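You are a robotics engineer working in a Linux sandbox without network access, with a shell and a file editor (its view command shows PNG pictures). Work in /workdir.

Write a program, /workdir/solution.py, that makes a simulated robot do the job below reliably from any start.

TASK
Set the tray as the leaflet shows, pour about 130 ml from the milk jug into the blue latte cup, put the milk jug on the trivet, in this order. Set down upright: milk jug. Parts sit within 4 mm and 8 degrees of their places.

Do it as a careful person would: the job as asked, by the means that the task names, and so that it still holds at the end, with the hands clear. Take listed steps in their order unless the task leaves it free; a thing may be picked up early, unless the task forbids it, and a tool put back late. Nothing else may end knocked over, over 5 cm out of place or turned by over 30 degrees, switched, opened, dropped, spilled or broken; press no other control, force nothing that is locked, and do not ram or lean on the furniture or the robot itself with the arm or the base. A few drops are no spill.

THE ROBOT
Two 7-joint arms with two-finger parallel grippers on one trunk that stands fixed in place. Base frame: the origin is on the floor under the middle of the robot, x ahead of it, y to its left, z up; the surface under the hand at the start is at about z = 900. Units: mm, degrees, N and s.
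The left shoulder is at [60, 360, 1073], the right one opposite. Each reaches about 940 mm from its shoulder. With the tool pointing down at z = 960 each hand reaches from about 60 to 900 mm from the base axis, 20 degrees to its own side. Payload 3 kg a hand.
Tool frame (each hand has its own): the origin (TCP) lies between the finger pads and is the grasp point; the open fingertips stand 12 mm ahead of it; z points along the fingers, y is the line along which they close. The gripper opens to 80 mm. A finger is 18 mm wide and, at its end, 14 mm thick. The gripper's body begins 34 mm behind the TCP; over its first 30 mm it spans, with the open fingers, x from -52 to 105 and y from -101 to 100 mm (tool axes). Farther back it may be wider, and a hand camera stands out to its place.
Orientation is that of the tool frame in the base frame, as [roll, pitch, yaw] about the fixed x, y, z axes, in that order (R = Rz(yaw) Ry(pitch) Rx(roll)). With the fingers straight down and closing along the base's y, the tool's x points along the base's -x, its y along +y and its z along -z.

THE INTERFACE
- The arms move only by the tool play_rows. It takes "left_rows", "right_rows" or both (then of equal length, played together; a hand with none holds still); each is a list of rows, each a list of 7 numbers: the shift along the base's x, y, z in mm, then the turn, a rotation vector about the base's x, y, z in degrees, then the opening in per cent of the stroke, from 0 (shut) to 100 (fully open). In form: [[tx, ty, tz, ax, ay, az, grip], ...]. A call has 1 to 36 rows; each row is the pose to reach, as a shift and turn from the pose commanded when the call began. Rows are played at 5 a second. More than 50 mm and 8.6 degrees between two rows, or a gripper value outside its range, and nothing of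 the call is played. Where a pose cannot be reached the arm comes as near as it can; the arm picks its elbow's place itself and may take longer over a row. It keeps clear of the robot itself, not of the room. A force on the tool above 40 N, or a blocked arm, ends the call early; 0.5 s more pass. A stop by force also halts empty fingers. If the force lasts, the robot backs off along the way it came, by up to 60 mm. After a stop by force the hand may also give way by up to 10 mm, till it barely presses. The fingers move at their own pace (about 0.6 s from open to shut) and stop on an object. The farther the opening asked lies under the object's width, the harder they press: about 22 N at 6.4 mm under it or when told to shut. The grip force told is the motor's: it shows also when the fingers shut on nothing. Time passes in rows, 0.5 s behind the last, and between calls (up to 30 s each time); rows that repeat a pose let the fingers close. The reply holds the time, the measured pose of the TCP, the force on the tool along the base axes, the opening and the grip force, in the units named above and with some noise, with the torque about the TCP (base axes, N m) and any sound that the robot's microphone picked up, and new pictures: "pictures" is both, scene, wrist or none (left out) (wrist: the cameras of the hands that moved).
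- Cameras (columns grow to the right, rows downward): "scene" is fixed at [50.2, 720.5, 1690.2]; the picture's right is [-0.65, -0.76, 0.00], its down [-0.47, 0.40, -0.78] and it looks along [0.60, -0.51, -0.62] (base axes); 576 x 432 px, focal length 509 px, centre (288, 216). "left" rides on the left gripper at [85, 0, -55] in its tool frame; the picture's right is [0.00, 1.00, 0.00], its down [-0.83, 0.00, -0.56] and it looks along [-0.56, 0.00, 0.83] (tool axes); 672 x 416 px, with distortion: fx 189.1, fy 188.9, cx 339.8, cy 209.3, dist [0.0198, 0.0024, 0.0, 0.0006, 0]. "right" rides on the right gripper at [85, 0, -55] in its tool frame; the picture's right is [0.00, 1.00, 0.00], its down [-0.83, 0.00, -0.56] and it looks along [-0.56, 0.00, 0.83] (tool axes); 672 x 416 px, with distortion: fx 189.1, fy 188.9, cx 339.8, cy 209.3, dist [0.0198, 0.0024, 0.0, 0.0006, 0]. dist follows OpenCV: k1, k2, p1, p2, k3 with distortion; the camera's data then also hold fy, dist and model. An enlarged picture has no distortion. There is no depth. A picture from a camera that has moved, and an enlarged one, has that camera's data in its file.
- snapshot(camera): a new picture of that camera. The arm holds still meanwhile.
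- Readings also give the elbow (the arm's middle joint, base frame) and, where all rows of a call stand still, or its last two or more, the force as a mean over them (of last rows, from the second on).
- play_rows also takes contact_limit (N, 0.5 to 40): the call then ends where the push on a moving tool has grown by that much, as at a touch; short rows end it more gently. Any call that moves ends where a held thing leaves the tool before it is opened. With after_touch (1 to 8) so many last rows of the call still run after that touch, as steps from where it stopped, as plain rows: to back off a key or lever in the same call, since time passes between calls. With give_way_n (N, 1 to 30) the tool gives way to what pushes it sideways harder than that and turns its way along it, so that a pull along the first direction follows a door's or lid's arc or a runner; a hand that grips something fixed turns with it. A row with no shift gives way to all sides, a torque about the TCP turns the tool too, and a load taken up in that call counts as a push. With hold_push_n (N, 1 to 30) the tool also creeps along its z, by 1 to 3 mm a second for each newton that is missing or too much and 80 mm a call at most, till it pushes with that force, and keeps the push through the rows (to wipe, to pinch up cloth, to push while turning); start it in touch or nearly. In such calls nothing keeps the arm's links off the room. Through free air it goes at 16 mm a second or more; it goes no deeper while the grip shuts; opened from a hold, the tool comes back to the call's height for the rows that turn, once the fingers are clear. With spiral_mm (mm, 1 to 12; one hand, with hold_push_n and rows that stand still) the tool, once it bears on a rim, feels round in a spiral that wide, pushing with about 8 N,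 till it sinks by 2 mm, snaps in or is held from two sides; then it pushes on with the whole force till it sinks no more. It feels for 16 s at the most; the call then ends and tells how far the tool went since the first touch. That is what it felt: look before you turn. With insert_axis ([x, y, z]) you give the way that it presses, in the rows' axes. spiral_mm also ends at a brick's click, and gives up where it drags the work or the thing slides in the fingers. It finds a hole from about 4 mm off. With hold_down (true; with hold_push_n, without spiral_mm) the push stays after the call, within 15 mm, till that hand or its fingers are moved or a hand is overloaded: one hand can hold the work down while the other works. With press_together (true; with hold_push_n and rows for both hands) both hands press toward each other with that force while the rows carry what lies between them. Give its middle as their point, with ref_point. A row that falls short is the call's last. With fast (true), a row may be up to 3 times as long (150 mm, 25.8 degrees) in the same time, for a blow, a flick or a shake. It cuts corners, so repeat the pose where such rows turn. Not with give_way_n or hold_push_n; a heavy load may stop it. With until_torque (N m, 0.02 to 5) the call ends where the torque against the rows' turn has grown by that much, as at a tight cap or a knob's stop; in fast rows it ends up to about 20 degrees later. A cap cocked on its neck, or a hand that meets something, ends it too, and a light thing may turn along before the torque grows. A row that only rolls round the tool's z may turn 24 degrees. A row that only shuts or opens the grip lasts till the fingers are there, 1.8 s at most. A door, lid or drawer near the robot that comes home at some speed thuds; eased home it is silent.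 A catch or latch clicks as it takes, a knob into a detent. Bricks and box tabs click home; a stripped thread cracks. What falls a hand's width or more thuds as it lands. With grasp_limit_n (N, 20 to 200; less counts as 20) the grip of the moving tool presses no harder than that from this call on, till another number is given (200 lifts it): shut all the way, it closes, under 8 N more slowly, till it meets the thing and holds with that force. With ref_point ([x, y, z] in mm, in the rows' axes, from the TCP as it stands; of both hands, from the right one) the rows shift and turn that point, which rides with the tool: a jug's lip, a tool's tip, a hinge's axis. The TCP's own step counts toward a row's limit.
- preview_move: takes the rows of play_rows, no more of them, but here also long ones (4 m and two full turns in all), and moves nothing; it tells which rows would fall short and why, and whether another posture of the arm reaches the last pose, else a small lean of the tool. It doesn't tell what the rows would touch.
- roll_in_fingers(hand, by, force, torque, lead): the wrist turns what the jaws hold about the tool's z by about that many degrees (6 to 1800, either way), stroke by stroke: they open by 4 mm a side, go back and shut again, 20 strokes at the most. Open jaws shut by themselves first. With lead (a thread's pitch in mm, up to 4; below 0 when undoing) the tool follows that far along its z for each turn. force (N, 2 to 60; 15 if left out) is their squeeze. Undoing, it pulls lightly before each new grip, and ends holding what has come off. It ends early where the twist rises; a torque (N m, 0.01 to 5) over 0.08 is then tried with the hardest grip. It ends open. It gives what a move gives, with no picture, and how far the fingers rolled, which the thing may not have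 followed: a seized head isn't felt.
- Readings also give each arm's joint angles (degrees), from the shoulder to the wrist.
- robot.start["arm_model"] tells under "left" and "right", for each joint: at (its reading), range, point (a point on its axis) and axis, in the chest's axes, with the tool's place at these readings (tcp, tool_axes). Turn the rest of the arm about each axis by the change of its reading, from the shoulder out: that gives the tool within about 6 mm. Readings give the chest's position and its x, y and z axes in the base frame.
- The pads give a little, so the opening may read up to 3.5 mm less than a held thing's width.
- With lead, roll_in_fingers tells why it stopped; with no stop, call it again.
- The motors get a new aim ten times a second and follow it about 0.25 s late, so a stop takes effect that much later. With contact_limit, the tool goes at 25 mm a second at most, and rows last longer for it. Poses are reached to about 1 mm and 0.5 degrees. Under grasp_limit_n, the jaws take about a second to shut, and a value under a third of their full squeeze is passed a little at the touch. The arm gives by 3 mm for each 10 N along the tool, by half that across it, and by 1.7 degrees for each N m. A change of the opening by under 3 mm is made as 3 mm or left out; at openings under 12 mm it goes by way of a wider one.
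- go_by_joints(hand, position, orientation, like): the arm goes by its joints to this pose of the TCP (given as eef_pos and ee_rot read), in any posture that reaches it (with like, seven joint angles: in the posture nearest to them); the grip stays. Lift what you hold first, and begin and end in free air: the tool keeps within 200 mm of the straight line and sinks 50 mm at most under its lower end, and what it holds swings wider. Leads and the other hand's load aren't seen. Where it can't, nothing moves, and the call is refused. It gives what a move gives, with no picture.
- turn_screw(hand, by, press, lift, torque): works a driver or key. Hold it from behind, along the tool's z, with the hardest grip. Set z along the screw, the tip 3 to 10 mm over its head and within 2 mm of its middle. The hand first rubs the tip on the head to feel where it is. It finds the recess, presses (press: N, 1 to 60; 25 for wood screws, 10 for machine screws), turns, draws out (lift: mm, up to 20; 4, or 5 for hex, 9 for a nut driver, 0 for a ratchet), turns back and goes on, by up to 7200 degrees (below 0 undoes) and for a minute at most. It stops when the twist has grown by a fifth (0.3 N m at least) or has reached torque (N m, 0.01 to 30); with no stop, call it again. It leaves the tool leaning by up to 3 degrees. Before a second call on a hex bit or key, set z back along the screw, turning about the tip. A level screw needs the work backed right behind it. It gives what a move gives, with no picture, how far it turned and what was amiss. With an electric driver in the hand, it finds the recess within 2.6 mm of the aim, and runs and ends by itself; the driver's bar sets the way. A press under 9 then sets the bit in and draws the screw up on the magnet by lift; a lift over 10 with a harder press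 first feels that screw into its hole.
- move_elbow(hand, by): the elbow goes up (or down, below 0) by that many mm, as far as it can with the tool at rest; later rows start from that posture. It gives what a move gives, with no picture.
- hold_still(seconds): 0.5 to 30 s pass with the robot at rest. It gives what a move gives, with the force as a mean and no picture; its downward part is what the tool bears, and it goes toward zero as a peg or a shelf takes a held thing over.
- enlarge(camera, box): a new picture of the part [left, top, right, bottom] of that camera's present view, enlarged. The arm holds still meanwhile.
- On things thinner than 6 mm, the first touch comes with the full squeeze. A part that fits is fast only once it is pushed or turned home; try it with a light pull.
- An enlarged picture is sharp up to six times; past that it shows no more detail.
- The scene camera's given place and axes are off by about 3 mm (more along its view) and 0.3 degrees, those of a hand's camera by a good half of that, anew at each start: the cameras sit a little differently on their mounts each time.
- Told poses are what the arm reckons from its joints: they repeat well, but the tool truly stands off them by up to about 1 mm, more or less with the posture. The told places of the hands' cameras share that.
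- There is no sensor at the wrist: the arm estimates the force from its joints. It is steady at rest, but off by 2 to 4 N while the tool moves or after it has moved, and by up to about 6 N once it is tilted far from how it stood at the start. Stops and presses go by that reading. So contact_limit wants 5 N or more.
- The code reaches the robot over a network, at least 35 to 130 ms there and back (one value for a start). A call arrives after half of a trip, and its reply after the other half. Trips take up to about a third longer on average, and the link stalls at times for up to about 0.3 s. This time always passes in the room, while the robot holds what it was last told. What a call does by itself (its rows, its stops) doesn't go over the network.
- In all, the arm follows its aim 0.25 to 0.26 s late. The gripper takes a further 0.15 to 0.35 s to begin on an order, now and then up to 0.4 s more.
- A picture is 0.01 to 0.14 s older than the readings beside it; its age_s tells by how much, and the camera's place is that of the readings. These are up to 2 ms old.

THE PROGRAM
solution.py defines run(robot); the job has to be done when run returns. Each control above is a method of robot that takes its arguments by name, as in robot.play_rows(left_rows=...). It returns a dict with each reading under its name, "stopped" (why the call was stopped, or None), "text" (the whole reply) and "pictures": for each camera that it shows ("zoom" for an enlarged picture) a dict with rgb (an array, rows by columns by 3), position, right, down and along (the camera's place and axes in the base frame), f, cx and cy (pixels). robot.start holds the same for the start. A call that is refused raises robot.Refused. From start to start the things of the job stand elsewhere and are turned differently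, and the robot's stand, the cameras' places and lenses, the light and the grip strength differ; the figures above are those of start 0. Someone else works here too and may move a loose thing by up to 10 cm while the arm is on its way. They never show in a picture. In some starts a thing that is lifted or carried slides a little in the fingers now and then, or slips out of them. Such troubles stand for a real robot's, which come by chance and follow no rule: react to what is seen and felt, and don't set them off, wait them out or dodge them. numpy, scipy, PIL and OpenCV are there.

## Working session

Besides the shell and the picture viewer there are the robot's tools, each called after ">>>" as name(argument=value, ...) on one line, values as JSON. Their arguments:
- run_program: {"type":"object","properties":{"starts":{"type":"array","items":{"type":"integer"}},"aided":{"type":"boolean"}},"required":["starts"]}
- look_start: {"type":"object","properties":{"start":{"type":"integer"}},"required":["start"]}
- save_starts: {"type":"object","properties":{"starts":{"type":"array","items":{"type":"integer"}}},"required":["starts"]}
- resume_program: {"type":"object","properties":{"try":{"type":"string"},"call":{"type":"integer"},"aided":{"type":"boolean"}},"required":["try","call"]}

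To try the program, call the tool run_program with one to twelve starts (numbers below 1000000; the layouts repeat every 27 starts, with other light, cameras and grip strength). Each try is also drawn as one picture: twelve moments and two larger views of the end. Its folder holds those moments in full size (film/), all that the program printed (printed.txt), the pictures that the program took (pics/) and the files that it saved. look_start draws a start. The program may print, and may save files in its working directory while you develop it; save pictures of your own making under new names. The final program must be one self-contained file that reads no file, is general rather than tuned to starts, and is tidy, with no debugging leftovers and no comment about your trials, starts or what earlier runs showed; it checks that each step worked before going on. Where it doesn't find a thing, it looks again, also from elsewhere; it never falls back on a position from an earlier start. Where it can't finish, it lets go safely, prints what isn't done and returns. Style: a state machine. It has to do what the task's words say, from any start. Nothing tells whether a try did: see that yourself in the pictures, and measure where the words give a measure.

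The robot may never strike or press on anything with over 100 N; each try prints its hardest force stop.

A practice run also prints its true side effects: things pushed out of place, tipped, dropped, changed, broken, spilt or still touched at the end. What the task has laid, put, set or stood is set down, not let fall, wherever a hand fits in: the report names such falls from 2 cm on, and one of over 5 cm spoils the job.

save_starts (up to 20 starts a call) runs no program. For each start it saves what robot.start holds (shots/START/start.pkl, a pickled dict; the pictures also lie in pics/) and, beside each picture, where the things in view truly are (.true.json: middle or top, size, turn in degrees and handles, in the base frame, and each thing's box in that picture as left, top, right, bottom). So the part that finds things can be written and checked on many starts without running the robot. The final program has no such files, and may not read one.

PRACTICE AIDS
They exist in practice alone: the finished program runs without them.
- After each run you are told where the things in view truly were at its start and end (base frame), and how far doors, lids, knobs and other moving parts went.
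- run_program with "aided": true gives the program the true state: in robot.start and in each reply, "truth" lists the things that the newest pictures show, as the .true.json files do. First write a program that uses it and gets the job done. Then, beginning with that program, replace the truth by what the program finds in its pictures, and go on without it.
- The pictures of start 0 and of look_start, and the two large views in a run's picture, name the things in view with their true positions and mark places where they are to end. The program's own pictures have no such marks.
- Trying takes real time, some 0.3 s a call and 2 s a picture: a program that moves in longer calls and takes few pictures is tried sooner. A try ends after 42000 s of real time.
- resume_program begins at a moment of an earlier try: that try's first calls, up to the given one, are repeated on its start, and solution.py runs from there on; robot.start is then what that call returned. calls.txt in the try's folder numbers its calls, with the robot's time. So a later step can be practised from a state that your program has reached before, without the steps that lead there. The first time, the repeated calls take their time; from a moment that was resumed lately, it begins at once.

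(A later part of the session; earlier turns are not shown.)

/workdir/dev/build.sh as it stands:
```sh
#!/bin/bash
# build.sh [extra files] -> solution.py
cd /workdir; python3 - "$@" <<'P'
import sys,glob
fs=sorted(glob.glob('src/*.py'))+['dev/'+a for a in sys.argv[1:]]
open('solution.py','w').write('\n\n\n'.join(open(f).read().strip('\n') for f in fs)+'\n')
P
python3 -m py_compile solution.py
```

```bash
cd /workdir && sed -n 1,300p src/70_errands.py
```

```text
# ---------------------------------------------------------------- moving things

GENTLE_GRIP, FIRM_GRIP = 20, 200


class Errand:
    """Takes a thing from where it is to its place. A grasp is the pose of the tool in the thing's frame."""

    stops = (45, 15)                # how far short of the grasp the hand stops to look
    rise = 25                       # how high the thing is lifted, and hovers over its place
    sink = 0.5                      # how far below its place it is lowered, if it touches nothing
    pace = 0.8
    is_bulky = False                # whether it takes both cameras to tell how the thing lies in the hand
    leeway = (2.8, 3.5, 4.5, 5.0)   # as Room.offset, for the thing to count as in its place

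    def __init__(self, name, scout, grasps, dislike, opening, widths):
        self.name, self.scout, self.room = name, scout, scout.room
        self.grasps, self.dislike, self.opening, self.widths = grasps, dislike, opening, widths
        self.base, _, period = PLACES.get(name, (None, None, 360))
        self.ground = TRAY if self.base in PLACES else self.base
        self.spins = np.arange(0.0, 360, period or 20)
        self.arm = self.grasp = self.spin = self.origin = self.lifted = None
        self.engaged = self.shut = self.helped = False
        self.slack = 0.0    # how far the hand may reach into the things' margins

    # The poses of the tool. Those at the pick and at the landing also take stacks of grasps.

    def resting_pose(self):
        """The thing's pose, stood upright where its slant is no more than the pictures' noise."""
        pose, middle = self.room.pose(self.name), LOOKS[self.name].middle
        return upright(pose @ frame(middle)) @ frame(-middle) if tilt_of(pose) < 8 else pose

    def targets(self, spins):
        return self.room.goal(self.name) @ rz(spins)

    def pick(self, pose, grasp):
        return pose @ grasp

    def lift(self, pose, grasp):
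        return [shift(z=self.rise) @ pose @ grasp]

    def landing(self, target, grasp):
        """As low as the fingers can go without meeting what the thing goes on."""
        lowest = apply(target @ grasp, hand_skin(self.widths[1]))[..., 2].min(-1)
        return shift(z=np.maximum(self.room.top(self.base) + 1 - lowest, 0)) @ target @ grasp

    def hover(self, target, grasp):
        return shift(z=self.rise) @ self.landing(target, grasp)

    def grip(self):
        """The grasp as it has turned out."""
        return inverse(self.arm.in_hand)

    # Planning

    def load(self):
        return [self.name, *self.room.riders(self.name)]

    def awkwardness(self, tools, opening):
        """Grows as the hand comes close to things and as its camera sinks; infinite where it doesn't fit."""
        skin = apply(tools, hand_skin(opening))
        gap, lowest = clearance(self.room.solids(self.load())[1:], skin), skin[..., 2].min(-1)
        cost = (0.6 / (1 + np.abs(gap)) + 0.4 * np.maximum(BOARD_TOP + 1.5 - lowest, 0)
                + 1.5 * np.maximum(-tools[:, 2, 0], 0))
        return np.where((gap > -self.slack) & (lowest > COUNTER_TOP + 1), cost, np.inf)

    def options(self, arm, dislike):
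        """The arm's best grasps, each with its cost and the target that suits it best."""
        rate, targets = arm.kinematics.rate, self.targets(self.spins)
        picks = self.pick(self.resting_pose(), self.grasps)
        costs = dislike + self.awkwardness(picks, self.opening)
        costs = costs + 0.5 * self.awkwardness(picks @ shift(z=-self.stops[0]), self.opening)
        free = cheapest(costs, 400)
        if len(free) == 0:
            return []
        strain, joints = rate(arm.joints, picks[free])
        costs = costs[free] + strain
        best = cheapest(costs, 900 // len(targets))
        if len(best) == 0:
            return []
        which, target = [g.astype(int) for g in grid(best, range(len(targets)))]
        grasps = self.grasps[free[which]]
        landings = self.landing(targets[target], grasps)
        costs = costs[which] + self.awkwardness(landings, self.widths[1] + 8)
        costs = (costs + rate(joints[which], landings, inverse(grasps))[0]).reshape(len(best), -1)
        return [(costs[i].min(), arm, self.grasps[free[best[i]]], targets[np.argmin(costs[i])])
                for i in cheapest(costs.min(1), 30)]

    def is_feasible(self, arm, grasp, target):
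        """Whether there are free ways to the thing and on to its place."""
        pose = self.resting_pose()
        pick, lift = self.pick(pose, grasp), self.lift(pose, grasp)
        stance = Stance(arm.kinematics, arm.joints, arm.pose, self.opening)
        way = stance.route(pick @ shift(z=-self.stops[0]), self.room.solids())
        if way is None:
            return False
        joints, strain = stance.along([*way, pick, *lift])
        loaded = Stance(arm.kinematics, joints[-1], lift[-1], self.widths[1], self.name, inverse(grasp))
        way = loaded.route(self.hover(target, grasp), self.room.solids(self.load())) if np.isfinite(strain) else None
        return way is not None and np.isfinite(loaded.along([*way, self.landing(target, grasp)])[1])

    def arms(self):
        return self.room.arms

    def plan(self, setbacks):
        """Chooses the arm and the grasp; after setbacks, not the same again. Returns whether there is one."""
        dislike = self.dislike + 0.15 * setbacks * np.random.default_rng(setbacks).random(len(self.grasps))
        options = [option for arm in self.arms() for option in self.options(arm, dislike)]
        for _, arm, grasp, target in sorted(options, key=lambda option: option[0]):
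            if self.is_feasible(arm, grasp, target):
                self.arm, self.grasp = arm, grasp
                return True
        return False

    # Doing

    def make_room(self):
        self.helped = False
        self.room.park(self.room.other(self.arm))

    def call_helper(self):
        """Brings up the other hand, so that its camera looks on."""
        if not self.helped:
            self.helped = True
            self.scout.station(place_of(self.room.goal(self.name)), 150, vec(VIEWPOINTS[0][0]))

    def look_at(self, name):
        return self.scout.track(name, self.room.arms if self.helped else [self.arm])

    def watch(self, name, expected):
        """Returns whether a thing shows; raises if it has moved, unless it was missed there before and yet found."""
        seen = self.look_at(name)
        if seen is False and not self.scout.letdowns_at(name, expected):
            raise Lost(name)
        if not near(self.room.pose(name), expected, 14, 25):
            raise Moved(name)
        return bool(seen)

    def free_pick(self):
        """The pick by the newest look at the thing, provided that the hand still fits in there."""
        pick = self.pick(self.resting_pose(), self.grasp)
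        if clearance(self.room.solids(self.load())[1:], apply(pick, hand_skin(self.opening))) < -2:
            raise Trouble(f"the {self.name} leaves no room for that grasp")
        return pick

    def approach(self):
        """Brings the open hand up to the thing, looking at it on the way."""
        arm, planned = self.arm, self.resting_pose()
        arm.asked_opening = self.opening
        way = arm.stance.route(self.pick(planned, self.grasp) @ shift(z=-self.stops[0]), self.room.obstacles(arm))
        if way is None:
            raise Trouble(f"there is no way to the {self.name}")
        far = np.flatnonzero(length(place_of(way) - place_of(way[-1])) > 90)
        if len(far):
            arm.follow(way[:far[-1] + 1])
            self.watch(self.name, planned)
            way = way[far[-1] + 1:]
        arm.follow(way, 0.7)
        seen = self.watch(self.name, planned)
        for stop in self.stops[1:]:
            pick, self.engaged = self.free_pick(), True
            arm.settle_at(pick @ shift(z=-stop))
            seen |= self.watch(self.name, planned)
        if not seen:
            raise Lost(self.name)

    def squeeze(self):
        self.arm.set_opening(0, 5, grasp_limit_n=FIRM_GRIP)

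    def close(self):
        arm, pick = self.arm, self.free_pick()
        self.engaged = True
        arm.settle_at(pick @ shift(z=-self.stops[-1]))
        arm.follow(pick, 0.4, touch=8)
        if not near(arm.pose, pick, 3, 4):
            raise Trouble(f"the fingers met something beside the {self.name}")
        self.shut = True
        self.squeeze()
        if not self.feels_held():
            raise Lost(self.name)
        arm.held, arm.in_hand = self.name, inverse(arm.pose) @ pick @ inverse(self.grasp)

    def take(self):
        self.origin = self.resting_pose()
        self.close()
        self.arm.follow(self.lift(self.origin, self.grasp), self.pace / 3)
        self.lifted, self.engaged = self.arm.pose, False
        self.make_sure()

    def feels_held(self):
        return self.widths[0] <= self.arm.opening <= self.widths[1]

    def holds(self):
        """Whether the thing is in the fingers; notes how it lies there. A thin one has to be seen."""
        if not self.feels_held():
            return False
        seen = self.look_at(self.name)
        planned, actual = [vec(length(p[:2]), p[2]) for p in (place_of(self.grasp), place_of(self.grip()))]
        return self.widths[0] > 0 or bool(seen and length(actual - planned) < 14)

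    def make_sure(self):
        if not self.holds():
            raise Trouble(f"the {self.name} is not in the fingers")

    def way_on(self):
        """The way that brings the thing over its place."""
        arm, grip, targets = self.arm, self.grip(), self.targets(self.spins)
        landings = self.landing(targets, grip)
        costs = np.minimum(self.awkwardness(landings, self.widths[1] + 8), 10)
        for i in cheapest(costs + arm.kinematics.rate(arm.joints, landings, arm.in_hand)[0], 5):
            way = arm.stance.route(self.hover(targets[i], grip), self.room.obstacles(arm))
            if way is not None:
                self.spin = self.spins[i]
                return way
        raise Trouble(f"there is no way to the place of the {self.name}")

    def carry(self):
        self.arm.follow(self.way_on(), self.pace)

    def aim(self):
        """Looks at the load and at its place, and lines them up."""
        expected = {name: self.room.pose(name) for name in (self.ground, self.base)}
        if self.is_bulky:
            self.call_helper()
        for _ in range(3):
            if not any([self.watch(name, pose) for name, pose in expected.items()]) and not self.helped:
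                self.call_helper()
                continue
            self.make_sure()
            hover = self.hover(self.targets(self.spin), self.grip())
            if near(self.arm.pose, hover, 7, 7):
                return
            self.arm.settle_at(hover, self.pace / 2)

    def lower(self):
        """Lowers the thing into its place. Returns whether it got all the way down."""
        landing = self.landing(self.targets(self.spin), self.grip())
        self.arm.settle_at(shift(z=10) @ landing, self.pace / 2)
        self.arm.follow(shift(z=-self.sink) @ landing, 0.25, touch=6)
        return place_of(self.arm.pose)[2] < place_of(landing)[2] + 3

    def set_down(self):
        for tries_left in (2, 1, 0):
            self.aim()
            self.engaged = True
            if self.lower() or not tries_left:
                break
            self.arm.follow(shift(z=self.rise) @ self.arm.pose, self.pace / 2)
            self.engaged = False
            self.call_helper()
        self.release(self.targets(self.spin))

    def open_fingers(self):
        self.arm.set_opening(max(self.arm.opening + 10, min(self.opening, 20)), 3)

    def release(self, pose):
        """Opens the hand and draws it back, leaving the thing at that pose."""
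        if self.arm.held:
            self.arm.held, self.arm.in_hand, self.room.poses[self.name] = None, EMPTY, pose
        if self.shut:
            self.shut = False
            self.open_fingers()
        if self.engaged:
            self.engaged = False
            self.arm.follow(self.arm.pose @ shift(z=-self.stops[0]), 0.4)

    def withdraw(self):
        """Takes the load back over the place that it came from."""
        if self.lifted is not None:
            self.make_room()
            self.room.move(self.arm, [self.hover(self.origin, self.grip()), self.lifted], self.pace)

    def put_back(self):
        """Sets the load down where it came from, or failing that where it is."""
        self.withdraw()
        height = apply(self.arm.pose, self.arm.stance.skin)[:, 2].min() - COUNTER_TOP
        self.engaged = True
        self.arm.follow(shift(z=-height - 2) @ self.arm.pose, 0.25, touch=6)
        self.release(self.room.pose(self.name))

    def is_in_place(self, lenience=1.0):
        return bool((self.room.offset(self.name) <= lenience * vec(self.leeway)).all())

    def check(self):
        """Looks whether the thing sits in its place; if in doubt, once more from above."""
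        if all(self.look_at(name) for name in (self.ground, self.name)) and self.is_in_place():
            return True
        self.scout.review([self.ground, self.name])
        return self.is_in_place()


def across(heights, spins, leans, back=FINGERTIP, x=0.0):
    """Grasps from above that span a thing, and how much each is to be avoided."""
    z, spin, lean = grid(heights, spins, leans)
    return shift(x, 0, z) @ hand_axes(spin, lean) @ shift(z=-back), np.abs(lean) / 100 + np.abs(z - heights[0]) / 12


class BrittleErrand(Errand):
    """Jaws that are told to shut overshoot their limit, so they are sent only a little under the thing's width."""
```

```bash
cd /workdir && sed -n 300,570p src/70_errands.py
```

```text
    def squeeze(self):
        for opening in (self.widths[0], self.widths[0] - 3):
            self.arm.set_opening(opening, 4, grasp_limit_n=GENTLE_GRIP)
            if self.arm.reading("grip_force") > 4:
                break

    def feels_held(self):
        return super().feels_held() and self.arm.reading("grip_force") > 2


class BiscuitErrand(BrittleErrand):
    """The biscuit settles in its dish by itself, and its dome tells little of its tilt."""

    leeway = (5.0, 6.0, 0.0, 25.0)


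class SugarErrand(BrittleErrand):
    leeway = (2.3, 3.5, 4.5, 6.0)

    def grip(self):
        """The pads turn the lump square to themselves."""
        grasp = inverse(self.arm.in_hand)
        return rz(-wrapped(bearing(grasp[:3, 1]), 90)) @ grasp


class SaucerErrand(Errand):
    """The saucer is too wide to span, so it is pinched by its sloping rim.

    The hand can't lie as flat as that slope near the counter. It wedges the rim between its fingers, tips the saucer
    up on the far edge of its foot, and sets it down the same way.
    """

    stops = (45, 20)
    rise, pace, is_bulky = 36, 0.6, True
    leeway = (3.0, 3.5, 0.0, 3.0)
    SLOPE, LEG = 73, 65

    def __init__(self, scout):
        spin, roll = grid(ALL_ROUND, (90, -90))
        super().__init__(SAUCER, scout, rz(spin) @ shift(-70, 0, 19.5) @ hand_axes(0, self.SLOPE, roll), 0, 21, (0, 12))

    def tipped(self, pose, grasp, tip, hand_tilt, forward=0.0):
        """The tool's pose with the saucer tipped by that angle, and the rim wedged as far as the hand's tilt needs."""
        spin = rz(bearing(-place_of(grasp)))
        grasp = inverse(spin) @ grasp
        wedge = max(0, self.SLOPE - hand_tilt - tip)
        bite = 13 + 70 + grasp[..., :1, 3]
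        gape = bite * np.sin(np.radians(wedge)) + 3 * np.cos(np.radians(wedge)) - 3
        upward = np.sign(grasp[..., 2:3, 1]) * grasp[..., :3, 1]
        wedged = about(at(grasp, z=13) + 1.5 * upward, ry(wedge)) @ frame(-gape / 2 * upward) @ grasp
        return pose @ spin @ shift(x=forward) @ about((30, 0, 0), ry(tip)) @ wedged

    def pick(self, pose, grasp):
        return self.tipped(pose, grasp, 0, 26)

    def lift(self, pose, grasp):
        """A saucer that leans on something loses that lean as it is tipped."""
        poses = glide(pose, shift(z=30 * np.sin(np.radians(tilt_of(pose)))) @ upright(pose), 3)
        path = [self.tipped(each, grasp, *step) for each, step in zip(poses, ((7, 33), (14, 40), (22, 46)))]
        return path + [self.hover(poses[-1], grasp)]

    def landing(self, target, grasp):
        return self.tipped(target, grasp, 2, 28, 3.2)

    def hover(self, target, grasp):
        """The higher, the more the saucer sags."""
        tool = self.tipped(upright(target), grasp, 22, 51)
        if not self.room.holder(SAUCER):
            return shift(z=self.rise) @ tool
        rim = apply(tool @ self.arm.in_hand, level(oval(70), 18))
        return shift(z=self.rise + max(place_of(target)[2] - rim[:, 2].min(), 0)) @ tool

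    def grip(self):
        """The grasp without the saucer's sag, which goes as soon as it touches down."""
        grasp = inverse(self.arm.in_hand)
        axis = unit(np.cross(grasp[:3, 2], UP))
        return about(at(grasp, z=10), turn(axis * (self.SLOPE - tilt_of(grasp @ EMPTY)))) @ grasp

    def take(self):
        """A saucer that sags from the first would drop on the way, so it goes back."""
        super().take()
        self.engaged = not near(inverse(self.arm.in_hand), self.grip(), 8, 7)
        if self.engaged:
            raise Trouble("the saucer sags in the fingers")

    def carry(self):
        """Goes by short legs with a look after each, since a saucer that sags would plough the tray along."""
        arm, way, planned = self.arm, self.way_on(), self.arm.in_hand
        while len(way):
            count = max(1, np.cumprod(length(place_of(way) - place_of(arm.pose)) < self.LEG).sum())
            arm.follow(way[:count], self.pace)
            way = way[count:]
            self.make_sure()
            if not near(arm.in_hand, planned, 8, 6):
                raise Trouble("the saucer has shifted in the fingers")

    def lower(self):
        """The foot's far edge goes into the recess first and slides on to its wall."""
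        target, grip = self.targets(self.spin), self.grip()
        self.arm.settle_at(shift(z=10) @ self.tipped(target, grip, 20, 48, -3), 0.3)
        path = [self.tipped(target, grip, *step) for step in ((17, 46, -3), (11, 40, 2.4))]
        self.arm.follow(path + [self.landing(target, grip)], 0.15)
        return True

    def open_fingers(self):
        for opening in (14, 19, 24):
            self.arm.set_opening(opening)

    def plan(self, setbacks):
        return not self.room.riders(SAUCER) and super().plan(setbacks)


class CupErrand(Errand):
    """The cup would sag on its handle, so it is pinched by its rim."""

    stops = (32,)
    rise, sink, pace, is_bulky = 20, 3.0, 0.5, True

    def __init__(self, scout):
        spin, lean, roll = grid(range(35, 330, 10), (0, 12, -12, 24, -24, 36, -36), (0, 180))
        grasps = rz(spin) @ shift(47.2, 0, 58) @ ry(10) @ hand_axes(90, lean, roll) @ shift(z=-PAD_MIDDLE)
        super().__init__(CUP, scout, grasps, np.abs(lean) / 100, 26, (1, 10))


class JugErrand(Errand):
    """The right hand pinches the jug's flat handle from the side, so that it can pour by rolling."""

    stops = (45, 28)
    rise, sink, pace = 20, 3.0, 0.45
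    leeway = (9.0, 5.0, 0.0, 6.0)
    HANDLE_BEARING = 182.0

    def __init__(self, scout):
        grasps = shift(75, 0, 87) @ hand_axes(-90, vec([88]), 180) @ shift(z=-9)
        super().__init__(JUG, scout, grasps, 0, 16, (1.5, 8))

    @classmethod
    def is_ready(cls, room, to_pour=True):
        return abs(wrapped(yaw_of(room.pose(JUG)) - cls.HANDLE_BEARING)) < (15 if to_pour else 40)

    def arms(self):
        return self.room.arms[1:]

    def look_at(self, name):
        """The jug hides the trivet from its own hand. The helper's errors are the same for both, and cancel."""
        return self.scout.track(name, [self.room.other(self.arm) if self.helped else self.arm])

    def approach(self):
        """A high elbow leaves the wrist the most room to roll."""
        super().approach()
        self.arm.raise_elbow()
        self.watch(JUG, self.room.pose(JUG))

    def open_fingers(self):
        """The inner finger sinks, so that it doesn't drag the handle along by its top."""
        super().open_fingers()
        self.arm.follow(shift(z=-10) @ self.arm.pose, 0.25)


class Shifting(Errand):
    """Makes a thing ready for a later step, without lifting it."""

    stops = (35,)

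    def lift(self, pose, grasp):
        return glide(pose, self.targets(self.spins)[0], 12) @ grasp

    def landing(self, target, grasp):
        return target @ grasp

    def hover(self, target, grasp):
        return target @ grasp

    def set_down(self):
        self.release(self.room.pose(self.name))


class JugTurning(Shifting):
    """Turns the jug where it stands, by the top of its handle, till the right hand can take it."""

    def __init__(self, scout):
        lean, roll = grid((-20, 0, 20, 40), (0, 180))
        grasps = shift(64, 0, 101) @ hand_axes(180, lean, roll) @ shift(z=-PAD_MIDDLE)
        super().__init__(JUG, scout, grasps, np.abs(lean) / 200, 40, (13, 22))
        self.spins = vec([JugErrand.HANDLE_BEARING])

    def targets(self, spins):
        return frame(place_of(self.room.pose(JUG))) @ rz(spins)

    def take(self):
        self.close()

    def carry(self):
        self.arm.follow(self.lift(self.room.pose(JUG), self.grip()), 0.5)

    def check(self):
        return self.watch(JUG, self.room.pose(JUG)) and JugErrand.is_ready(self.room)


class TrivetSliding(Shifting):
    """On crumbs the trivet rocks and wanders. The fingertips draw it off them, far enough to shed those that it
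    drags along, and part of the way back."""

    LEAST, CLEAR, BACK, PRESS = 44.0, 92.0, 32.0, 3.5

    def __init__(self, scout, crumbs):
        x, lean, spin, roll = grid((0, -34), (0, 15, 30, 42, 54), range(0, 360, 30), (0, 180))
        grasps = shift(x, 0, 8 + 9 * np.sin(np.radians(lean))) @ hand_axes(spin, lean, roll) @ shift(z=-FINGERTIP)
        is_low = apply(grasps, HAND_BODY)[..., 2].min(1) < 20
        super().__init__(TRIVET, scout, grasps, np.where(is_low, np.inf, lean / 100 - x / 200), 24, (24, 24))
        self.away, self.way = place_of(self.resting_pose()) - crumbs, None
        self.out = max(self.LEAST, self.CLEAR - length(self.away)) + self.BACK

    def plan(self, setbacks):
        """Tries the ways that lead from the crumbs and have room for the trivet, first those not out of reach."""
        turns = np.arange(-48, 49, 12)
        ways = place_of(rz(bearing(self.away) + turns) @ shift(x=1))
        ends = place_of(self.room.poses[TRIVET]) + self.out * ways + 8 * UP
        lack = np.maximum(60 - clearance(self.room.solids([TRIVET])[1:], ends[:, None]), 0)
        costs = np.abs(turns) + np.where(lack < 8, 2 * lack, np.inf) + 30 * np.maximum(ways[:, 0], 0)
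        for self.way in ways[cheapest(costs, 6)]:
            if super().plan(setbacks):
                return True
        return False

    def resting_pose(self):
        pose = upright(self.room.poses[TRIVET])
        return shift(z=COUNTER_TOP - pose[2, 3]) @ pose

    def targets(self, spins):
        return frame(self.out * self.way) @ self.resting_pose() @ rz(spins)

    def take(self):
        pick, self.engaged = self.free_pick(), True
        self.arm.settle_at(shift(z=10) @ pick)
        self.arm.follow(shift(z=-self.PRESS) @ pick, 0.15)

    def carry(self):
        shifts = frame(np.outer((self.out, self.out - self.BACK), self.way))
        self.arm.follow(shifts @ self.arm.pose, 0.15)
        self.room.poses[TRIVET] = shifts[-1] @ self.resting_pose()

    def check(self):
        expected = self.room.pose(TRIVET)
        self.scout.review([TRIVET])
        return near(self.room.pose(TRIVET), expected, 12, 180)


def errand_for(name, scout):
    if name == SAUCER:
        return SaucerErrand(scout)
    if name == CUP:
        return CupErrand(scout)
    if name == JUG:
        return JugErrand(scout)
    leans = (0, 12, -12, 24, -24, 36, -36)
    grasps, opening, widths = {
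        BISCUIT_DISH: (across((22, 25), ALL_ROUND, leans, PAD_MIDDLE), 72, (52, 60)),
        SUGAR_DISH: (across((19, 22), ALL_ROUND, leans, PAD_MIDDLE), 62, (42, 50)),
        BISCUIT: (across((3, 4.5, 6), range(0, 360, 5), (*leans, 48, -48)), 48, (29.4, 36)),
        SUGAR: (across((9, 12), range(0, 360, 90), leans), 30, (12.5, 18)),
        SPOON: (across((2, 4), (0, 180), leans[:3], x=3), 26, (5, 12)),
    }[name]
    return {BISCUIT: BiscuitErrand, SUGAR: SugarErrand}.get(name, Errand)(name, scout, *grasps, opening, widths)
```

```bash
cd /workdir && cat src/80_pour.py src/90_service.py; cat dev/pt.sh; cat dev/y0.py
```

```text
# ---------------------------------------------------------------- pouring

MILK = 130.0
SPOUT = vec(-57.5, 0, 108)
WATCH_FROM = [(-20, 200, 330), (-90, 220, 300), (30, 150, 380)]


def cup_radius(height):
    return 35.1 + 0.176 * height


def cup_volume(height):
    """Millilitres up to that height, from an arbitrary mark."""
    return np.pi * cup_radius(height) ** 3 / (3 * 0.176) / 1000


def drink_level(view, cup, blinds, highest):
    """The height in the cup at which the drink meets the dark wall, and how clearly that shows."""
    heights, ring = np.arange(12, highest, 0.25), oval(1.0)[:-1:2]

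    def rings(outward):
        flat = (cup_radius(heights) + outward)[:, None, None] * ring
        return np.concatenate([flat, np.broadcast_to(heights[:, None, None], flat.shape[:2] + (1,))], -1)

    points, eye = rings(0), apply(inverse(cup), view.eye[None])[0]
    at_rim = points + (eye - points) * (65 - points[..., 2:]) / (eye[2] - points[..., 2:])
    seen = (length(at_rim[..., :2]) < 44) & view.shows(apply(cup, points), blinds)
    inner, outer = [view.sample(view.project(apply(cup, rings(outward))), 0.7) for outward in (-0.6, 0.6)]
    step = (inner[..., 0] - outer[..., 0]) / (inner[..., 0] + outer[..., 0] + 0.15)
    clearness = (step * seen).sum(1) / np.maximum(seen.sum(1), 16)
    peak = np.argmax(clearness)
    weights = np.maximum(clearness - 0.7 * clearness[peak], 0) * (np.abs(heights - heights[peak]) < 2.5) + 1e-12
    return np.average(heights, weights=weights), clearness[peak]


def pouring(cup, heading, tilt):
    """Poses of the jug, tilted toward the heading with its spout low over the cup.

    It swings round to that heading while it is still dry, which spares the wrist at both ends of the tilt.
    """
    heading = heading + np.interp(tilt, (0, 40), (18, 0))
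    forward = np.interp(tilt, (0, 20, 40, 55), (-56, -31, -17, -15))
    height = np.interp(tilt, (0, 20, 40, 55, 75), (140, 127, 105, 90, 86))
    return frame(place_of(cup)) @ rz(heading) @ shift(forward, 0, height) @ rz(180) @ ry(-tilt) @ frame(-SPOUT)


class Pourer:
    """Pours with the right hand while the left hand's camera watches the drink rise."""

    FLOW = 9.0          # ml a second
    PER_DEGREE = 9.5    # ml that the jug gives for each degree
    LAG = 0.4           # seconds that the milk runs on after a picture, if the jug goes back at once
    DRY_TILT, FULL_TILT = 34.0, 77.0

    def __init__(self, scout):
        self.scout, self.room = scout, scout.room
        self.watcher, self.arm = scout.arms
        self.espresso = self.level = None
        self.milk, self.tilt, self.heading, self.posts = 0.0, self.DRY_TILT, 0.0, 0

    @property
    def is_done(self):
        return self.milk > 0.95 * MILK

    def post_watcher(self):
        cup = place_of(self.room.pose(CUP))
        eye, self.posts = cup + WATCH_FROM[self.posts % len(WATCH_FROM)], self.posts + 1
        if not self.scout.post(self.watcher, eye, square(cup + 50 * UP, 60)):
            raise Trouble("there is no place to watch the cup from")

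    def measure(self, find_cup=False):
        """Reads how much milk is in the cup. Returns the time of the reading."""
        views = self.scout.close_ups(CUP, self.room.pose(CUP), [self.watcher])
        if not views or find_cup and not self.scout.track(CUP, [self.watcher], views):
            raise Lost(CUP)
        highest = 62 if find_cup else min(self.level + 9, 62)
        level, clearness = drink_level(views[0], self.room.pose(CUP), self.scout.blinds(CUP), highest)
        if clearness < (0.08 if find_cup else 0.04):
            raise Trouble("the drink's level doesn't show")
        self.level, self.espresso = level, self.espresso or level
        self.milk = max(cup_volume(level) - cup_volume(self.espresso), 0)
        return self.arm.link.readings["time_s"]

    def tools(self, tilts, heading=None):
        heading = self.heading if heading is None else heading
        return pouring(self.room.pose(CUP), heading, vec(tilts)) @ inverse(self.arm.in_hand)

    def cost(self, heading):
        """What it takes to pour toward that heading. The last degrees of the tilt may be out of reach, at a price."""
        arm, solids, tilts = self.arm, self.room.solids([JUG, CUP]), np.arange(0, 73, 4)
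        path = self.tools(tilts, heading)
        cost, joints = arm.kinematics.rate(arm.joints, path[:1], arm.in_hand)
        stance = Stance(arm.kinematics, joints[0], path[0], arm.opening, JUG, arm.in_hand)
        if clearance(solids, apply(path, stance.skin)).min() < 0:
            return np.inf
        history = stance.along(path)[0]
        strain = np.minimum(arm.kinematics.strain(history), np.where(tilts > 60, 4, np.inf))
        return cost[0] + strain.max() + strain.mean() + stance.crowding(path, history, solids)

    def come_up(self):
        """Brings the jug beside the cup and tilts it as far as it stays dry."""
        self.measure(find_cup=True)
        headings = np.arange(-40.0, 30, 5)
        for self.heading in headings[cheapest(vec([self.cost(heading) for heading in headings]), 3)]:
            if self.room.move(self.arm, self.tools([0]), 0.45):
                return
        raise Trouble("there is no way to pour")

    def pour(self):
        """Tilts on so that the milk runs evenly, and back just before there is enough. Ripples are smoothed out."""
        arm = self.arm
        self.tilt = max(self.DRY_TILT, self.tilt - 10)
        try:
            arm.follow(self.tools(np.linspace(0, self.tilt, 12)), 0.4)
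            then = self.measure(find_cup=True)
            milk, flow, hold = self.milk, 0.0, 0.0
            while self.tilt < self.FULL_TILT:
                step = np.clip(1.3 * flow / self.PER_DEGREE + 0.2 * (self.FLOW - flow), 0, 2)
                self.tilt += step
                if arm.play(self.tools([self.tilt - step / 2, self.tilt])):
                    raise Stopped("the pouring arm was stopped")
                now = self.measure()
                cycle, then = now - then, now
                surprise = self.milk - milk - flow * cycle
                milk, flow = milk + flow * cycle + 0.6 * surprise, max(flow + 0.2 * surprise / cycle, 0)
                hold = (MILK - milk) / max(flow, 2) - self.LAG
                if hold < cycle:
                    break
            onward = np.arange(np.clip(round(5 * hold), 0, 8) + 1) * 0.2 * flow / self.PER_DEGREE
            arm.play(self.tools(self.tilt + np.concatenate([onward[1:], onward[-1] - (6, 13, 19, 23)])))
        finally:
            tilt = tilt_of(self.room.pose(JUG))
            arm.follow(self.tools(np.linspace(tilt, 0, 12)), 0.45)
        self.measure(find_cup=True)
# ---------------------------------------------------------------- the job

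SURVEY, INSPECTION = "survey", "inspection"
PATIENCE = 11


class Service:
    """The job as a state machine: each state is a method that returns the next state."""

    def __init__(self, robot):
        link = Link(robot)
        self.room = Room([Arm(link, side) for side in ("left", "right")])
        self.scout = Scout(self.room)
        self.pourer = Pourer(self.scout)
        self.step, self.errand = SURVEY, None
        self.done, self.given_up, self.lost = set(), set(), []
        self.setbacks = dict.fromkeys([SURVEY, INSPECTION, TRIVET, *PLACES], 0)
        self.bumped = self.stuck = False

    def run(self):
        state = self.choose_step
        while state:
            try:
                state = state()
            except (Trouble, ArithmeticError, LookupError, ValueError) as trouble:
                state = self.take_setback(trouble)
        self.report()

    def choose_step(self):
        """The first step that is neither done nor given up. The tray is inspected before the pour and at the end."""
        self.errand = None
        steps = [SURVEY, *[name for name in PLACES if name != JUG], TRIVET, JUG]
        steps.insert(len(steps) - (JUG not in self.done), INSPECTION)
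        self.step = next((step for step in steps if step not in self.done | self.given_up), None)
        if self.step is None or SURVEY in self.given_up:
            return self.finish
        if self.step not in PLACES:
            return {SURVEY: self.survey, TRIVET: self.look_for_crumbs, INSPECTION: self.inspect}[self.step]
        needed = CUP if self.step == JUG else PLACES[self.step][0]
        if needed in PLACES and self.room.offset(needed)[0] > 12:
            self.given_up.add(self.step)
            return self.choose_step
        must_turn = self.step == JUG and not JugErrand.is_ready(self.room, not self.pourer.is_done)
        self.errand = JugTurning(self.scout) if must_turn else errand_for(self.step, self.scout)
        return self.plan

    def survey(self):
        self.scout.survey()
        self.done.add(SURVEY)
        return self.choose_step

    def look_for_crumbs(self):
        self.scout.review([TRIVET])
        crumbs = None if self.room.riders(TRIVET) else self.scout.crumbs()
        if crumbs is None:
            self.done.add(TRIVET)
            return self.choose_step
        self.errand = TrivetSliding(self.scout, crumbs)
        return self.plan

    def plan(self):
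        if not self.errand.plan(self.setbacks[self.step]):
            for arm in self.room.arms:
                self.room.park(arm)
            self.errand.slack = 1.8
            if not self.errand.plan(self.setbacks[self.step]):
                self.lost.append(self.step)
                raise Trouble(f"there is no way to take the {self.step}")
        return self.approach

    def must_pour(self):
        return isinstance(self.errand, JugErrand) and not self.pourer.is_done

    def is_loaded(self):
        return any(arm.held for arm in self.room.arms)

    def approach(self):
        if self.must_pour():
            self.pourer.post_watcher()
        else:
            self.errand.make_room()
        self.errand.approach()
        return self.take

    def take(self):
        self.errand.take()
        return self.pour if self.must_pour() else self.carry

    def pour(self):
        self.pourer.come_up()
        self.errand.make_sure()
        self.pourer.pour()
        if not self.pourer.is_done:
            raise Trouble(f"only {self.pourer.milk:.0f} ml are in the cup")
        self.errand.make_room()
        self.errand.make_sure()
        return self.carry

    def carry(self):
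        self.errand.carry()
        return self.set_down

    def set_down(self):
        self.errand.set_down()
        return self.check

    def check(self):
        if not self.errand.check():
            raise Trouble(f"the {self.step} doesn't sit right")
        if not isinstance(self.errand, JugTurning):
            self.done.add(self.step)
            self.done.discard(INSPECTION)
        return self.choose_step

    def inspect(self):
        """Looks over what has been placed; what has since left its place is to be done again."""
        placed = [name for name in PLACES if name in self.done]
        self.scout.review([TRAY] + [name for name in placed if name != JUG])
        if JUG in placed:
            self.scout.review([TRIVET, JUG])
        self.done -= {name for name in placed if not errand_for(name, self.scout).is_in_place(1.5)}
        self.done.add(INSPECTION)
        return self.choose_step

    def take_setback(self, trouble):
        print(f"{self.step or 'end'}: {trouble}")
        if self.step is None:
            return None
        self.setbacks[self.step] += 1
        self.bumped |= isinstance(trouble, Stopped)
        self.stuck |= isinstance(trouble, Stuck)
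        if isinstance(trouble, Lost):
            self.lost.append(trouble.name)
        if isinstance(trouble, Moved) and trouble.name == TRIVET:
            self.done.discard(TRIVET)
        return self.recover if self.setbacks[self.step] < 2 * PATIENCE else self.finish

    def recover(self):
        """Gets the hand into a safe state: clear of the things, or with its load securely held."""
        errand = self.errand
        worn_out = self.setbacks[self.step] >= (PATIENCE // 3 if self.step == TRIVET else PATIENCE)
        needs_hand = self.step == JUG and TRIVET not in self.done | self.given_up
        if errand and errand.arm:
            if errand.arm.held and not errand.holds():
                self.lost.append(errand.name)
                self.bumped = False
            elif errand.arm.held and not (worn_out or needs_hand or errand.engaged):
                return self.search
            elif errand.arm.held:
                self.lost.append(errand.name)
                errand.put_back()
            errand.release(self.room.pose(errand.name))
        if worn_out:
            self.given_up.add(self.step)
            self.lost.clear()
        return self.search

    def search(self):
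        """Frees an arm that is stuck and finds again what is missing; after a bump, looks everything over."""
        self.lost = [name for name in self.lost if not self.room.holder(name)]
        if self.stuck:
            self.stuck = False
            self.room.untangle()
        if self.bumped and SURVEY in self.done:
            self.bumped = False
            for name in [name for name in self.room.poses if not self.room.holder(name) and name not in self.lost]:
                self.scout.review([name])
        if self.lost and self.is_loaded():
            self.errand.withdraw()
        while self.lost:
            self.scout.find_again(self.lost[0])
            self.lost = [name for name in self.lost if name != self.lost[0]]
        if not self.is_loaded():
            return self.choose_step
        if self.must_pour():
            self.pourer.post_watcher()
            return self.pour
        self.errand.make_room()
        return self.carry

    def finish(self):
        self.step = None
        if self.is_loaded():
            self.errand.put_back()
        for arm in self.room.arms:
            self.room.park(arm)
        for arm in self.room.arms:
            self.room.move(arm, [arm.home])

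    def report(self):
        undone = [f"the {name} is not in its place" for name in PLACES if name not in self.done]
        if not self.pourer.is_done:
            undone.append("the milk is not poured")
        print("Not done: " + "; ".join(undone) if undone else f"Done, with {self.pourer.milk:.0f} ml of milk.")


def run(robot):
    Service(robot).run()
cd /workdir; export OMP_NUM_THREADS=1 OPENBLAS_NUM_THREADS=1
(python3 ${1:-dev/plan_test.py} $(seq 0 13) > tmp/o1 2>&1 &  python3 ${1:-dev/plan_test.py} $(seq 14 26) > tmp/o2 2>&1; wait); cat tmp/o1 tmp/o2 | cut -c1-200 | uniq | sed 's/Done, with.*//' | paste -s -d' ' | sed 's/ calls [0-9]* relax [0-9]* t [0-9]* cpu \([0-9]*\) */\n/g; s/  */ /g' | cut -c1-330
# dev overlay: logs pictures, truth and errors to files; the logic stays unaided
import pickle,time,traceback
np.set_printoptions(precision=1,suppress=True,linewidth=200)
SIZE_Z={TRAY:16,TRIVET:8,SAUCER:21,BISCUIT_DISH:22,SUGAR_DISH:19,BISCUIT:19,SUGAR:16,SPOON:8,CUP:65,JUG:110}
OFFX={CUP:17.5,JUG:11.3}
SHORT={TRAY:'tray',TRIVET:'trivet',SAUCER:'saucer',BISCUIT_DISH:'green',SUGAR_DISH:'blue',BISCUIT:'biscuit',SUGAR:'lump',SPOON:'spoon',CUP:'cup',JUG:'jug',MACHINE:'machine'}
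class D: log=[]; T={}; n=0; tag=''; lines=[]; link=None; job=None; scores=[]; states=[]; trace=[]
def say(*a): D.lines.append(f"{D.n:3d} {D.link.readings['time_s']:6.1f} "+' '.join(str(x) for x in a))
_call=Link.call
def _note(r):
    tr=r.get('truth')
    for t in (tr['things'] if isinstance(tr,dict) else tr or []):
        old=D.T.get(t['name']); D.T[t['name']]=t
        if old and t['name'] in SHORT and D.job and not D.job.room.holder(t['name']) and not (D.job.errand and D.job.errand.name==t['name'] and D.job.errand.lifted is not None) and length(vec(old['centre'])-t['centre'])>2.5: say('  TRUTH MOVED',SHORT[t['name']],old['centre'],t['centre'],'yaw',old['yaw'],t['yaw'],'tilt',t['tilt'])
def call(s,name,**a):
    D.link=s; r=_call(s,name,**a); D.n+=1; _note(r)
    D.trace.append(dict(n=D.n,name=name,args={k:(v[-1],len(v)) if k.endswith('_rows') else v for k,v in a.items()},state={k:v for k,v in s.readings.items() if k not in('pictures','truth','text','arm_model')},T={k:(t['centre'],t['yaw'],t['tilt']) for k,t in D.T.items() if k in SHORT},text=r.get('text','')[-300:] if r.get('stopped') or name=='move_elbow' else ''))
    if r.get('stopped'): say('  stopped:',r['stopped'])
    if name=='enlarge':
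        p=r['pictures']['zoom']; arm=[x for x in D.job.room.arms if x.side==a['camera']][0]
        D.log.append(dict(pic={**p,'rgb':None,'png':cv2.imencode('.png',p['rgb'])[1]},hand=a['camera'],tag=D.tag,truth=r.get('truth'),call=D.n,offset=arm.camera.offset,white=arm.camera.white,
            beliefs={n:D.job.room.pose(n) for n in D.job.room.poses},held=[x.held for x in D.job.room.arms],state={k:v for k,v in s.readings.items() if k not in('pictures','truth','text','arm_model')}))
    return r
Link.call=call
def err(name,P):
    t=D.T.get(name)
    if not t: return f'at {place_of(P)} tilt {tilt_of(P):.0f}'
    tt=t['tilt'] if name!=SUGAR else abs(wrapped(t['tilt'],90))
    return f"err {at(P,OFFX.get(name,0),0,SIZE_Z[name]/2)-vec(t['centre'])} tilt {tilt_of(P):.1f}/{tt:.0f}"+(f" yaw {wrapped(yaw_of(P)-t['yaw'],90 if name==SUGAR else 360):.1f}" if len(LOOKS[name].spins)>1 else '')
_bf=best_fit
def best_fit(*a,**k):
    r=_bf(*a,**k); D.scores+=[r[1],r[2]]; return r
_track=Scout.track
def track(s,name,arms,views=None):
    D.tag='track '+SHORT[name]; D.scores=[]; b=s.room.pose(name); r=_track(s,name,arms,views); P=s.room.pose(name); h=s.room.holder(name)
    say(f'  #{len(D.log)-1} track',SHORT[name],''.join(a.side[0] for a in arms),r,'/'.join('%.2f'%x for x in D.scores),'moved %.1f'%length(place_of(P)-place_of(b)),err(name,P),f'held o={h.opening}' if h else ''); return r
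Scout.track=track
_spot=Scout.spot; _cu=Scout.close_ups; _credit=Scout.credit; _search=search; _identify=identify
def spot(s,name,views,middle,half):
    global search,identify
    D.tag='spot '+SHORT[name]; t0=time.process_time(); txt=[]
    def good(P): t=D.T.get(name); return '' if not t else '*' if length(at(P,OFFX.get(name,0),0,SIZE_Z[name]/2)-vec(t['centre']))<6 else '!'
    def search(*a):
        global identify
        F=_search(*a); txt.extend('%.2f%s'%(m*s.credit(name,p),good(p)) for p,m in sorted(F,key=lambda f:-f[1]*s.credit(name,f[0]))[:4]); txt.append('|')
        def identify(*a): p,m=_identify(*a); txt.append('%.2f%s'%(m,good(p))); return p,m
        return F
    try: r=_spot(s,name,views,middle,half)
    finally: search,identify=_search,_identify
    say(f'  #{len(D.log)-1} spot',SHORT[name],r,*txt,err(name,s.room.poses[name]) if r else '','cpu %.1f'%(time.process_time()-t0)); D.tag='tile'; return r
Scout.spot=spot
_sm=Scout.spot_machine
def sm(s,g):
    r=_sm(s,g); t=D.T.get('power button'); say('  machine',r,place_of(s.room.machine) if r else '',t and t['centre']); return r
Scout.spot_machine=sm
_cr=Scout.crumbs
def cr(s):
    r=_cr(s); say('  crumbs',r); return r
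Scout.crumbs=cr
_dl=drink_level
def drink_level(*a):
    r=_dl(*a); p=D.job.pourer; say(f'  #{len(D.log)-1} level %.2f clear %.3f milk %.1f tilt %.1f'%(*r,cup_volume(r[0])-cup_volume(p.espresso or r[0]),tilt_of(D.job.room.pose(JUG))),'true tilt',D.T.get(JUG,{}).get('tilt'),'o',p.arm.opening); return r
_ip=Errand.is_in_place
def ip(s,l=1.0):
    r=_ip(s,l); txt=''
    if D.T:
        def tp(n): t=D.T[n]; return frame(t['centre'])@rz(t['yaw'])@shift(-OFFX.get(n,0),0,-SIZE_Z[n]/2)
        b,pl,per=PLACES[s.name]; G=frame(place_of(tp(b)))@rz(D.T[TRAY]['yaw'])@pl; E=inverse(G)@tp(s.name)
        txt=f"TRUE {place_of(E)} yaw {wrapped(yaw_of(E),per) if per else 0:.1f} tilt {D.T[s.name]['tilt']}"
    say('  placed',SHORT[s.name],r,s.room.offset(s.name),txt); return r
Errand.is_in_place=ip
def wrap(n):
    f=getattr(Service,n)
    def g(s,*a):
        e=s.errand; arm=e and e.arm; D.tag=n
        if n=='take_setback': say('SETBACK',a[0],'' if isinstance(a[0],Trouble) else 'BUG '+''.join(traceback.format_exception(a[0])))
        elif n not in('plan','choose_step'): say(n,SHORT.get(s.step,s.step),*((arm.side,'o',arm.opening,'q',arm.joints.round().astype(int)) if arm else ()))
        if n=='approach': D.states.append((D.n,dict(poses=dict(s.room.poses),machine=s.room.machine,done=set(s.done),cams=[(a.camera.mount,a.camera.offset,a.camera.white) for a in s.room.arms])))
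        return f(s,*a)
    setattr(Service,n,g)
for n in 'look_for_crumbs survey plan approach take pour carry set_down check inspect take_setback recover search finish'.split(): wrap(n)
def run(robot):
    _note(robot.start); D.job=job=Service(robot); D.link=job.room.arms[0].link; D.link.readings.setdefault('time_s',0)
    try: job.run()
    except Exception: say(traceback.format_exc()); raise
    finally:
        say('end cpu %.0f'%time.process_time()); open('dev.txt','w').write('\n'.join(D.lines)+'\n'); pickle.dump(D.log,open('log.pkl','wb')); pickle.dump(D.trace,open('trace.pkl','wb'))
```

```bash
cd /workdir && cp -r src src_ctx13a && bash dev/build.sh && awk 'length>120{print FILENAME": "FNR}' solution.py; (python3 -m pyflakes solution.py 2>&1 | head); timeout 575 bash dev/pt.sh
```

```text
python3.13: No module named pyflakes
0 r26 r0 r2 r0 r0 r0 r26 r0 r88 hd -20.0 strain 0.3
1 l26 [r post True 230] r0 r0 l0 l0 l0 l26 l0 r88 hd -10.0 strain 0.3
2 r26 r0 r1 r0 l0 r0 r37 r0 r88 hd 0.0 strain 0.2
3 r26 r27 r3 r30 l0 l0 r26 r0 r0 r88 hd -5.0 strain 0.2
4 r26 r0 r0 r0 l0 l0 r26 r15 r0 r88 hd -10.0 strain 0.7
5 l26 [r post True 230] r12 l12 r31 l0 l0 l26 l0 r88 hd -15.0 strain 0.4
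6 r26 l0 r0 r28 r0 r0 r37 r0 r88 hd -15.0 strain 0.2
7 r26 r0 r6 r0 r0 r0 r26 r0 r0 r88 hd -20.0 strain 0.3
8 r26 r0 r0 r0 r15 r0 l26 l0 r88 hd -15.0 strain 0.2
9 r26 r0 r0 r0 r0 r0 r26 r15 r0 r88 hd -15.0 strain 0.2
10 r26 r4 r0 r36 r0 l0 l26 r30 l0 r88 hd -15.0 strain 0.2
11 r26 r0 r1 r9 r0 l0 r37 r0 r0 r88 hd -10.0 strain 0.2
12 r26 r0 r0 r0 l0 l0 l16 r42 l0 r88 hd -15.0 strain 0.3
13 r17 r25 r0 r0 r0 l0 l26 l42 r0 r88 hd -10.0 strain 0.3
14 l26 [r post True 251] r12 r12 r5 l0 l0 l26 l42 l0 r88 hd -10.0 strain 0.6
15 r26 r22 r12 r0 r0 r0 r26 r0 r88 hd -15.0 strain 0.2
16 l26 [r post True 255] r8 l12 l0 l12 r0 l26 r42 l0 r88 hd -15.0 strain 1.0
17 l26 r0 l6 r0 r0 l0 l26 l0 r88 hd -15.0 strain 0.5
18 l26 r0 r0 l0 r0 l0 l37 [r post True 230] r30 r0 r88 hd -10.0 strain 0.3
19 r26 r0 r0 l0 r16 l0 r37 r0 r0 r88 hd -10.0 strain 0.2
20 r26 r0 r5 r0 r0 l0 l26 r30 l0 r88 hd -15.0 strain 0.1
21 l26 r0 r2 r44 r0 r0 l26 r30 r0 r88 hd -10.0 strain 0.6
22 r26 l0 r0 r0 l0 l0 r37 r0 r0 r88 hd -10.0 strain 0.3
23 r26 r0 r0 r0 r0 l0 l26 r42 l0 r88 hd -15.0 strain 0.8
24 r26 r0 r0 r0 l0 l0 r26 r0 r88 hd -10.0 strain 0.6
25 r26 r19 r0 r0 r0 l0 l26 r30 r0 r88 hd -10.0 strain 0.4
26 r26 r0 r0 l40 l0 l0 l37 r42 l0 r88 hd -15.0 strain 0.9
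```

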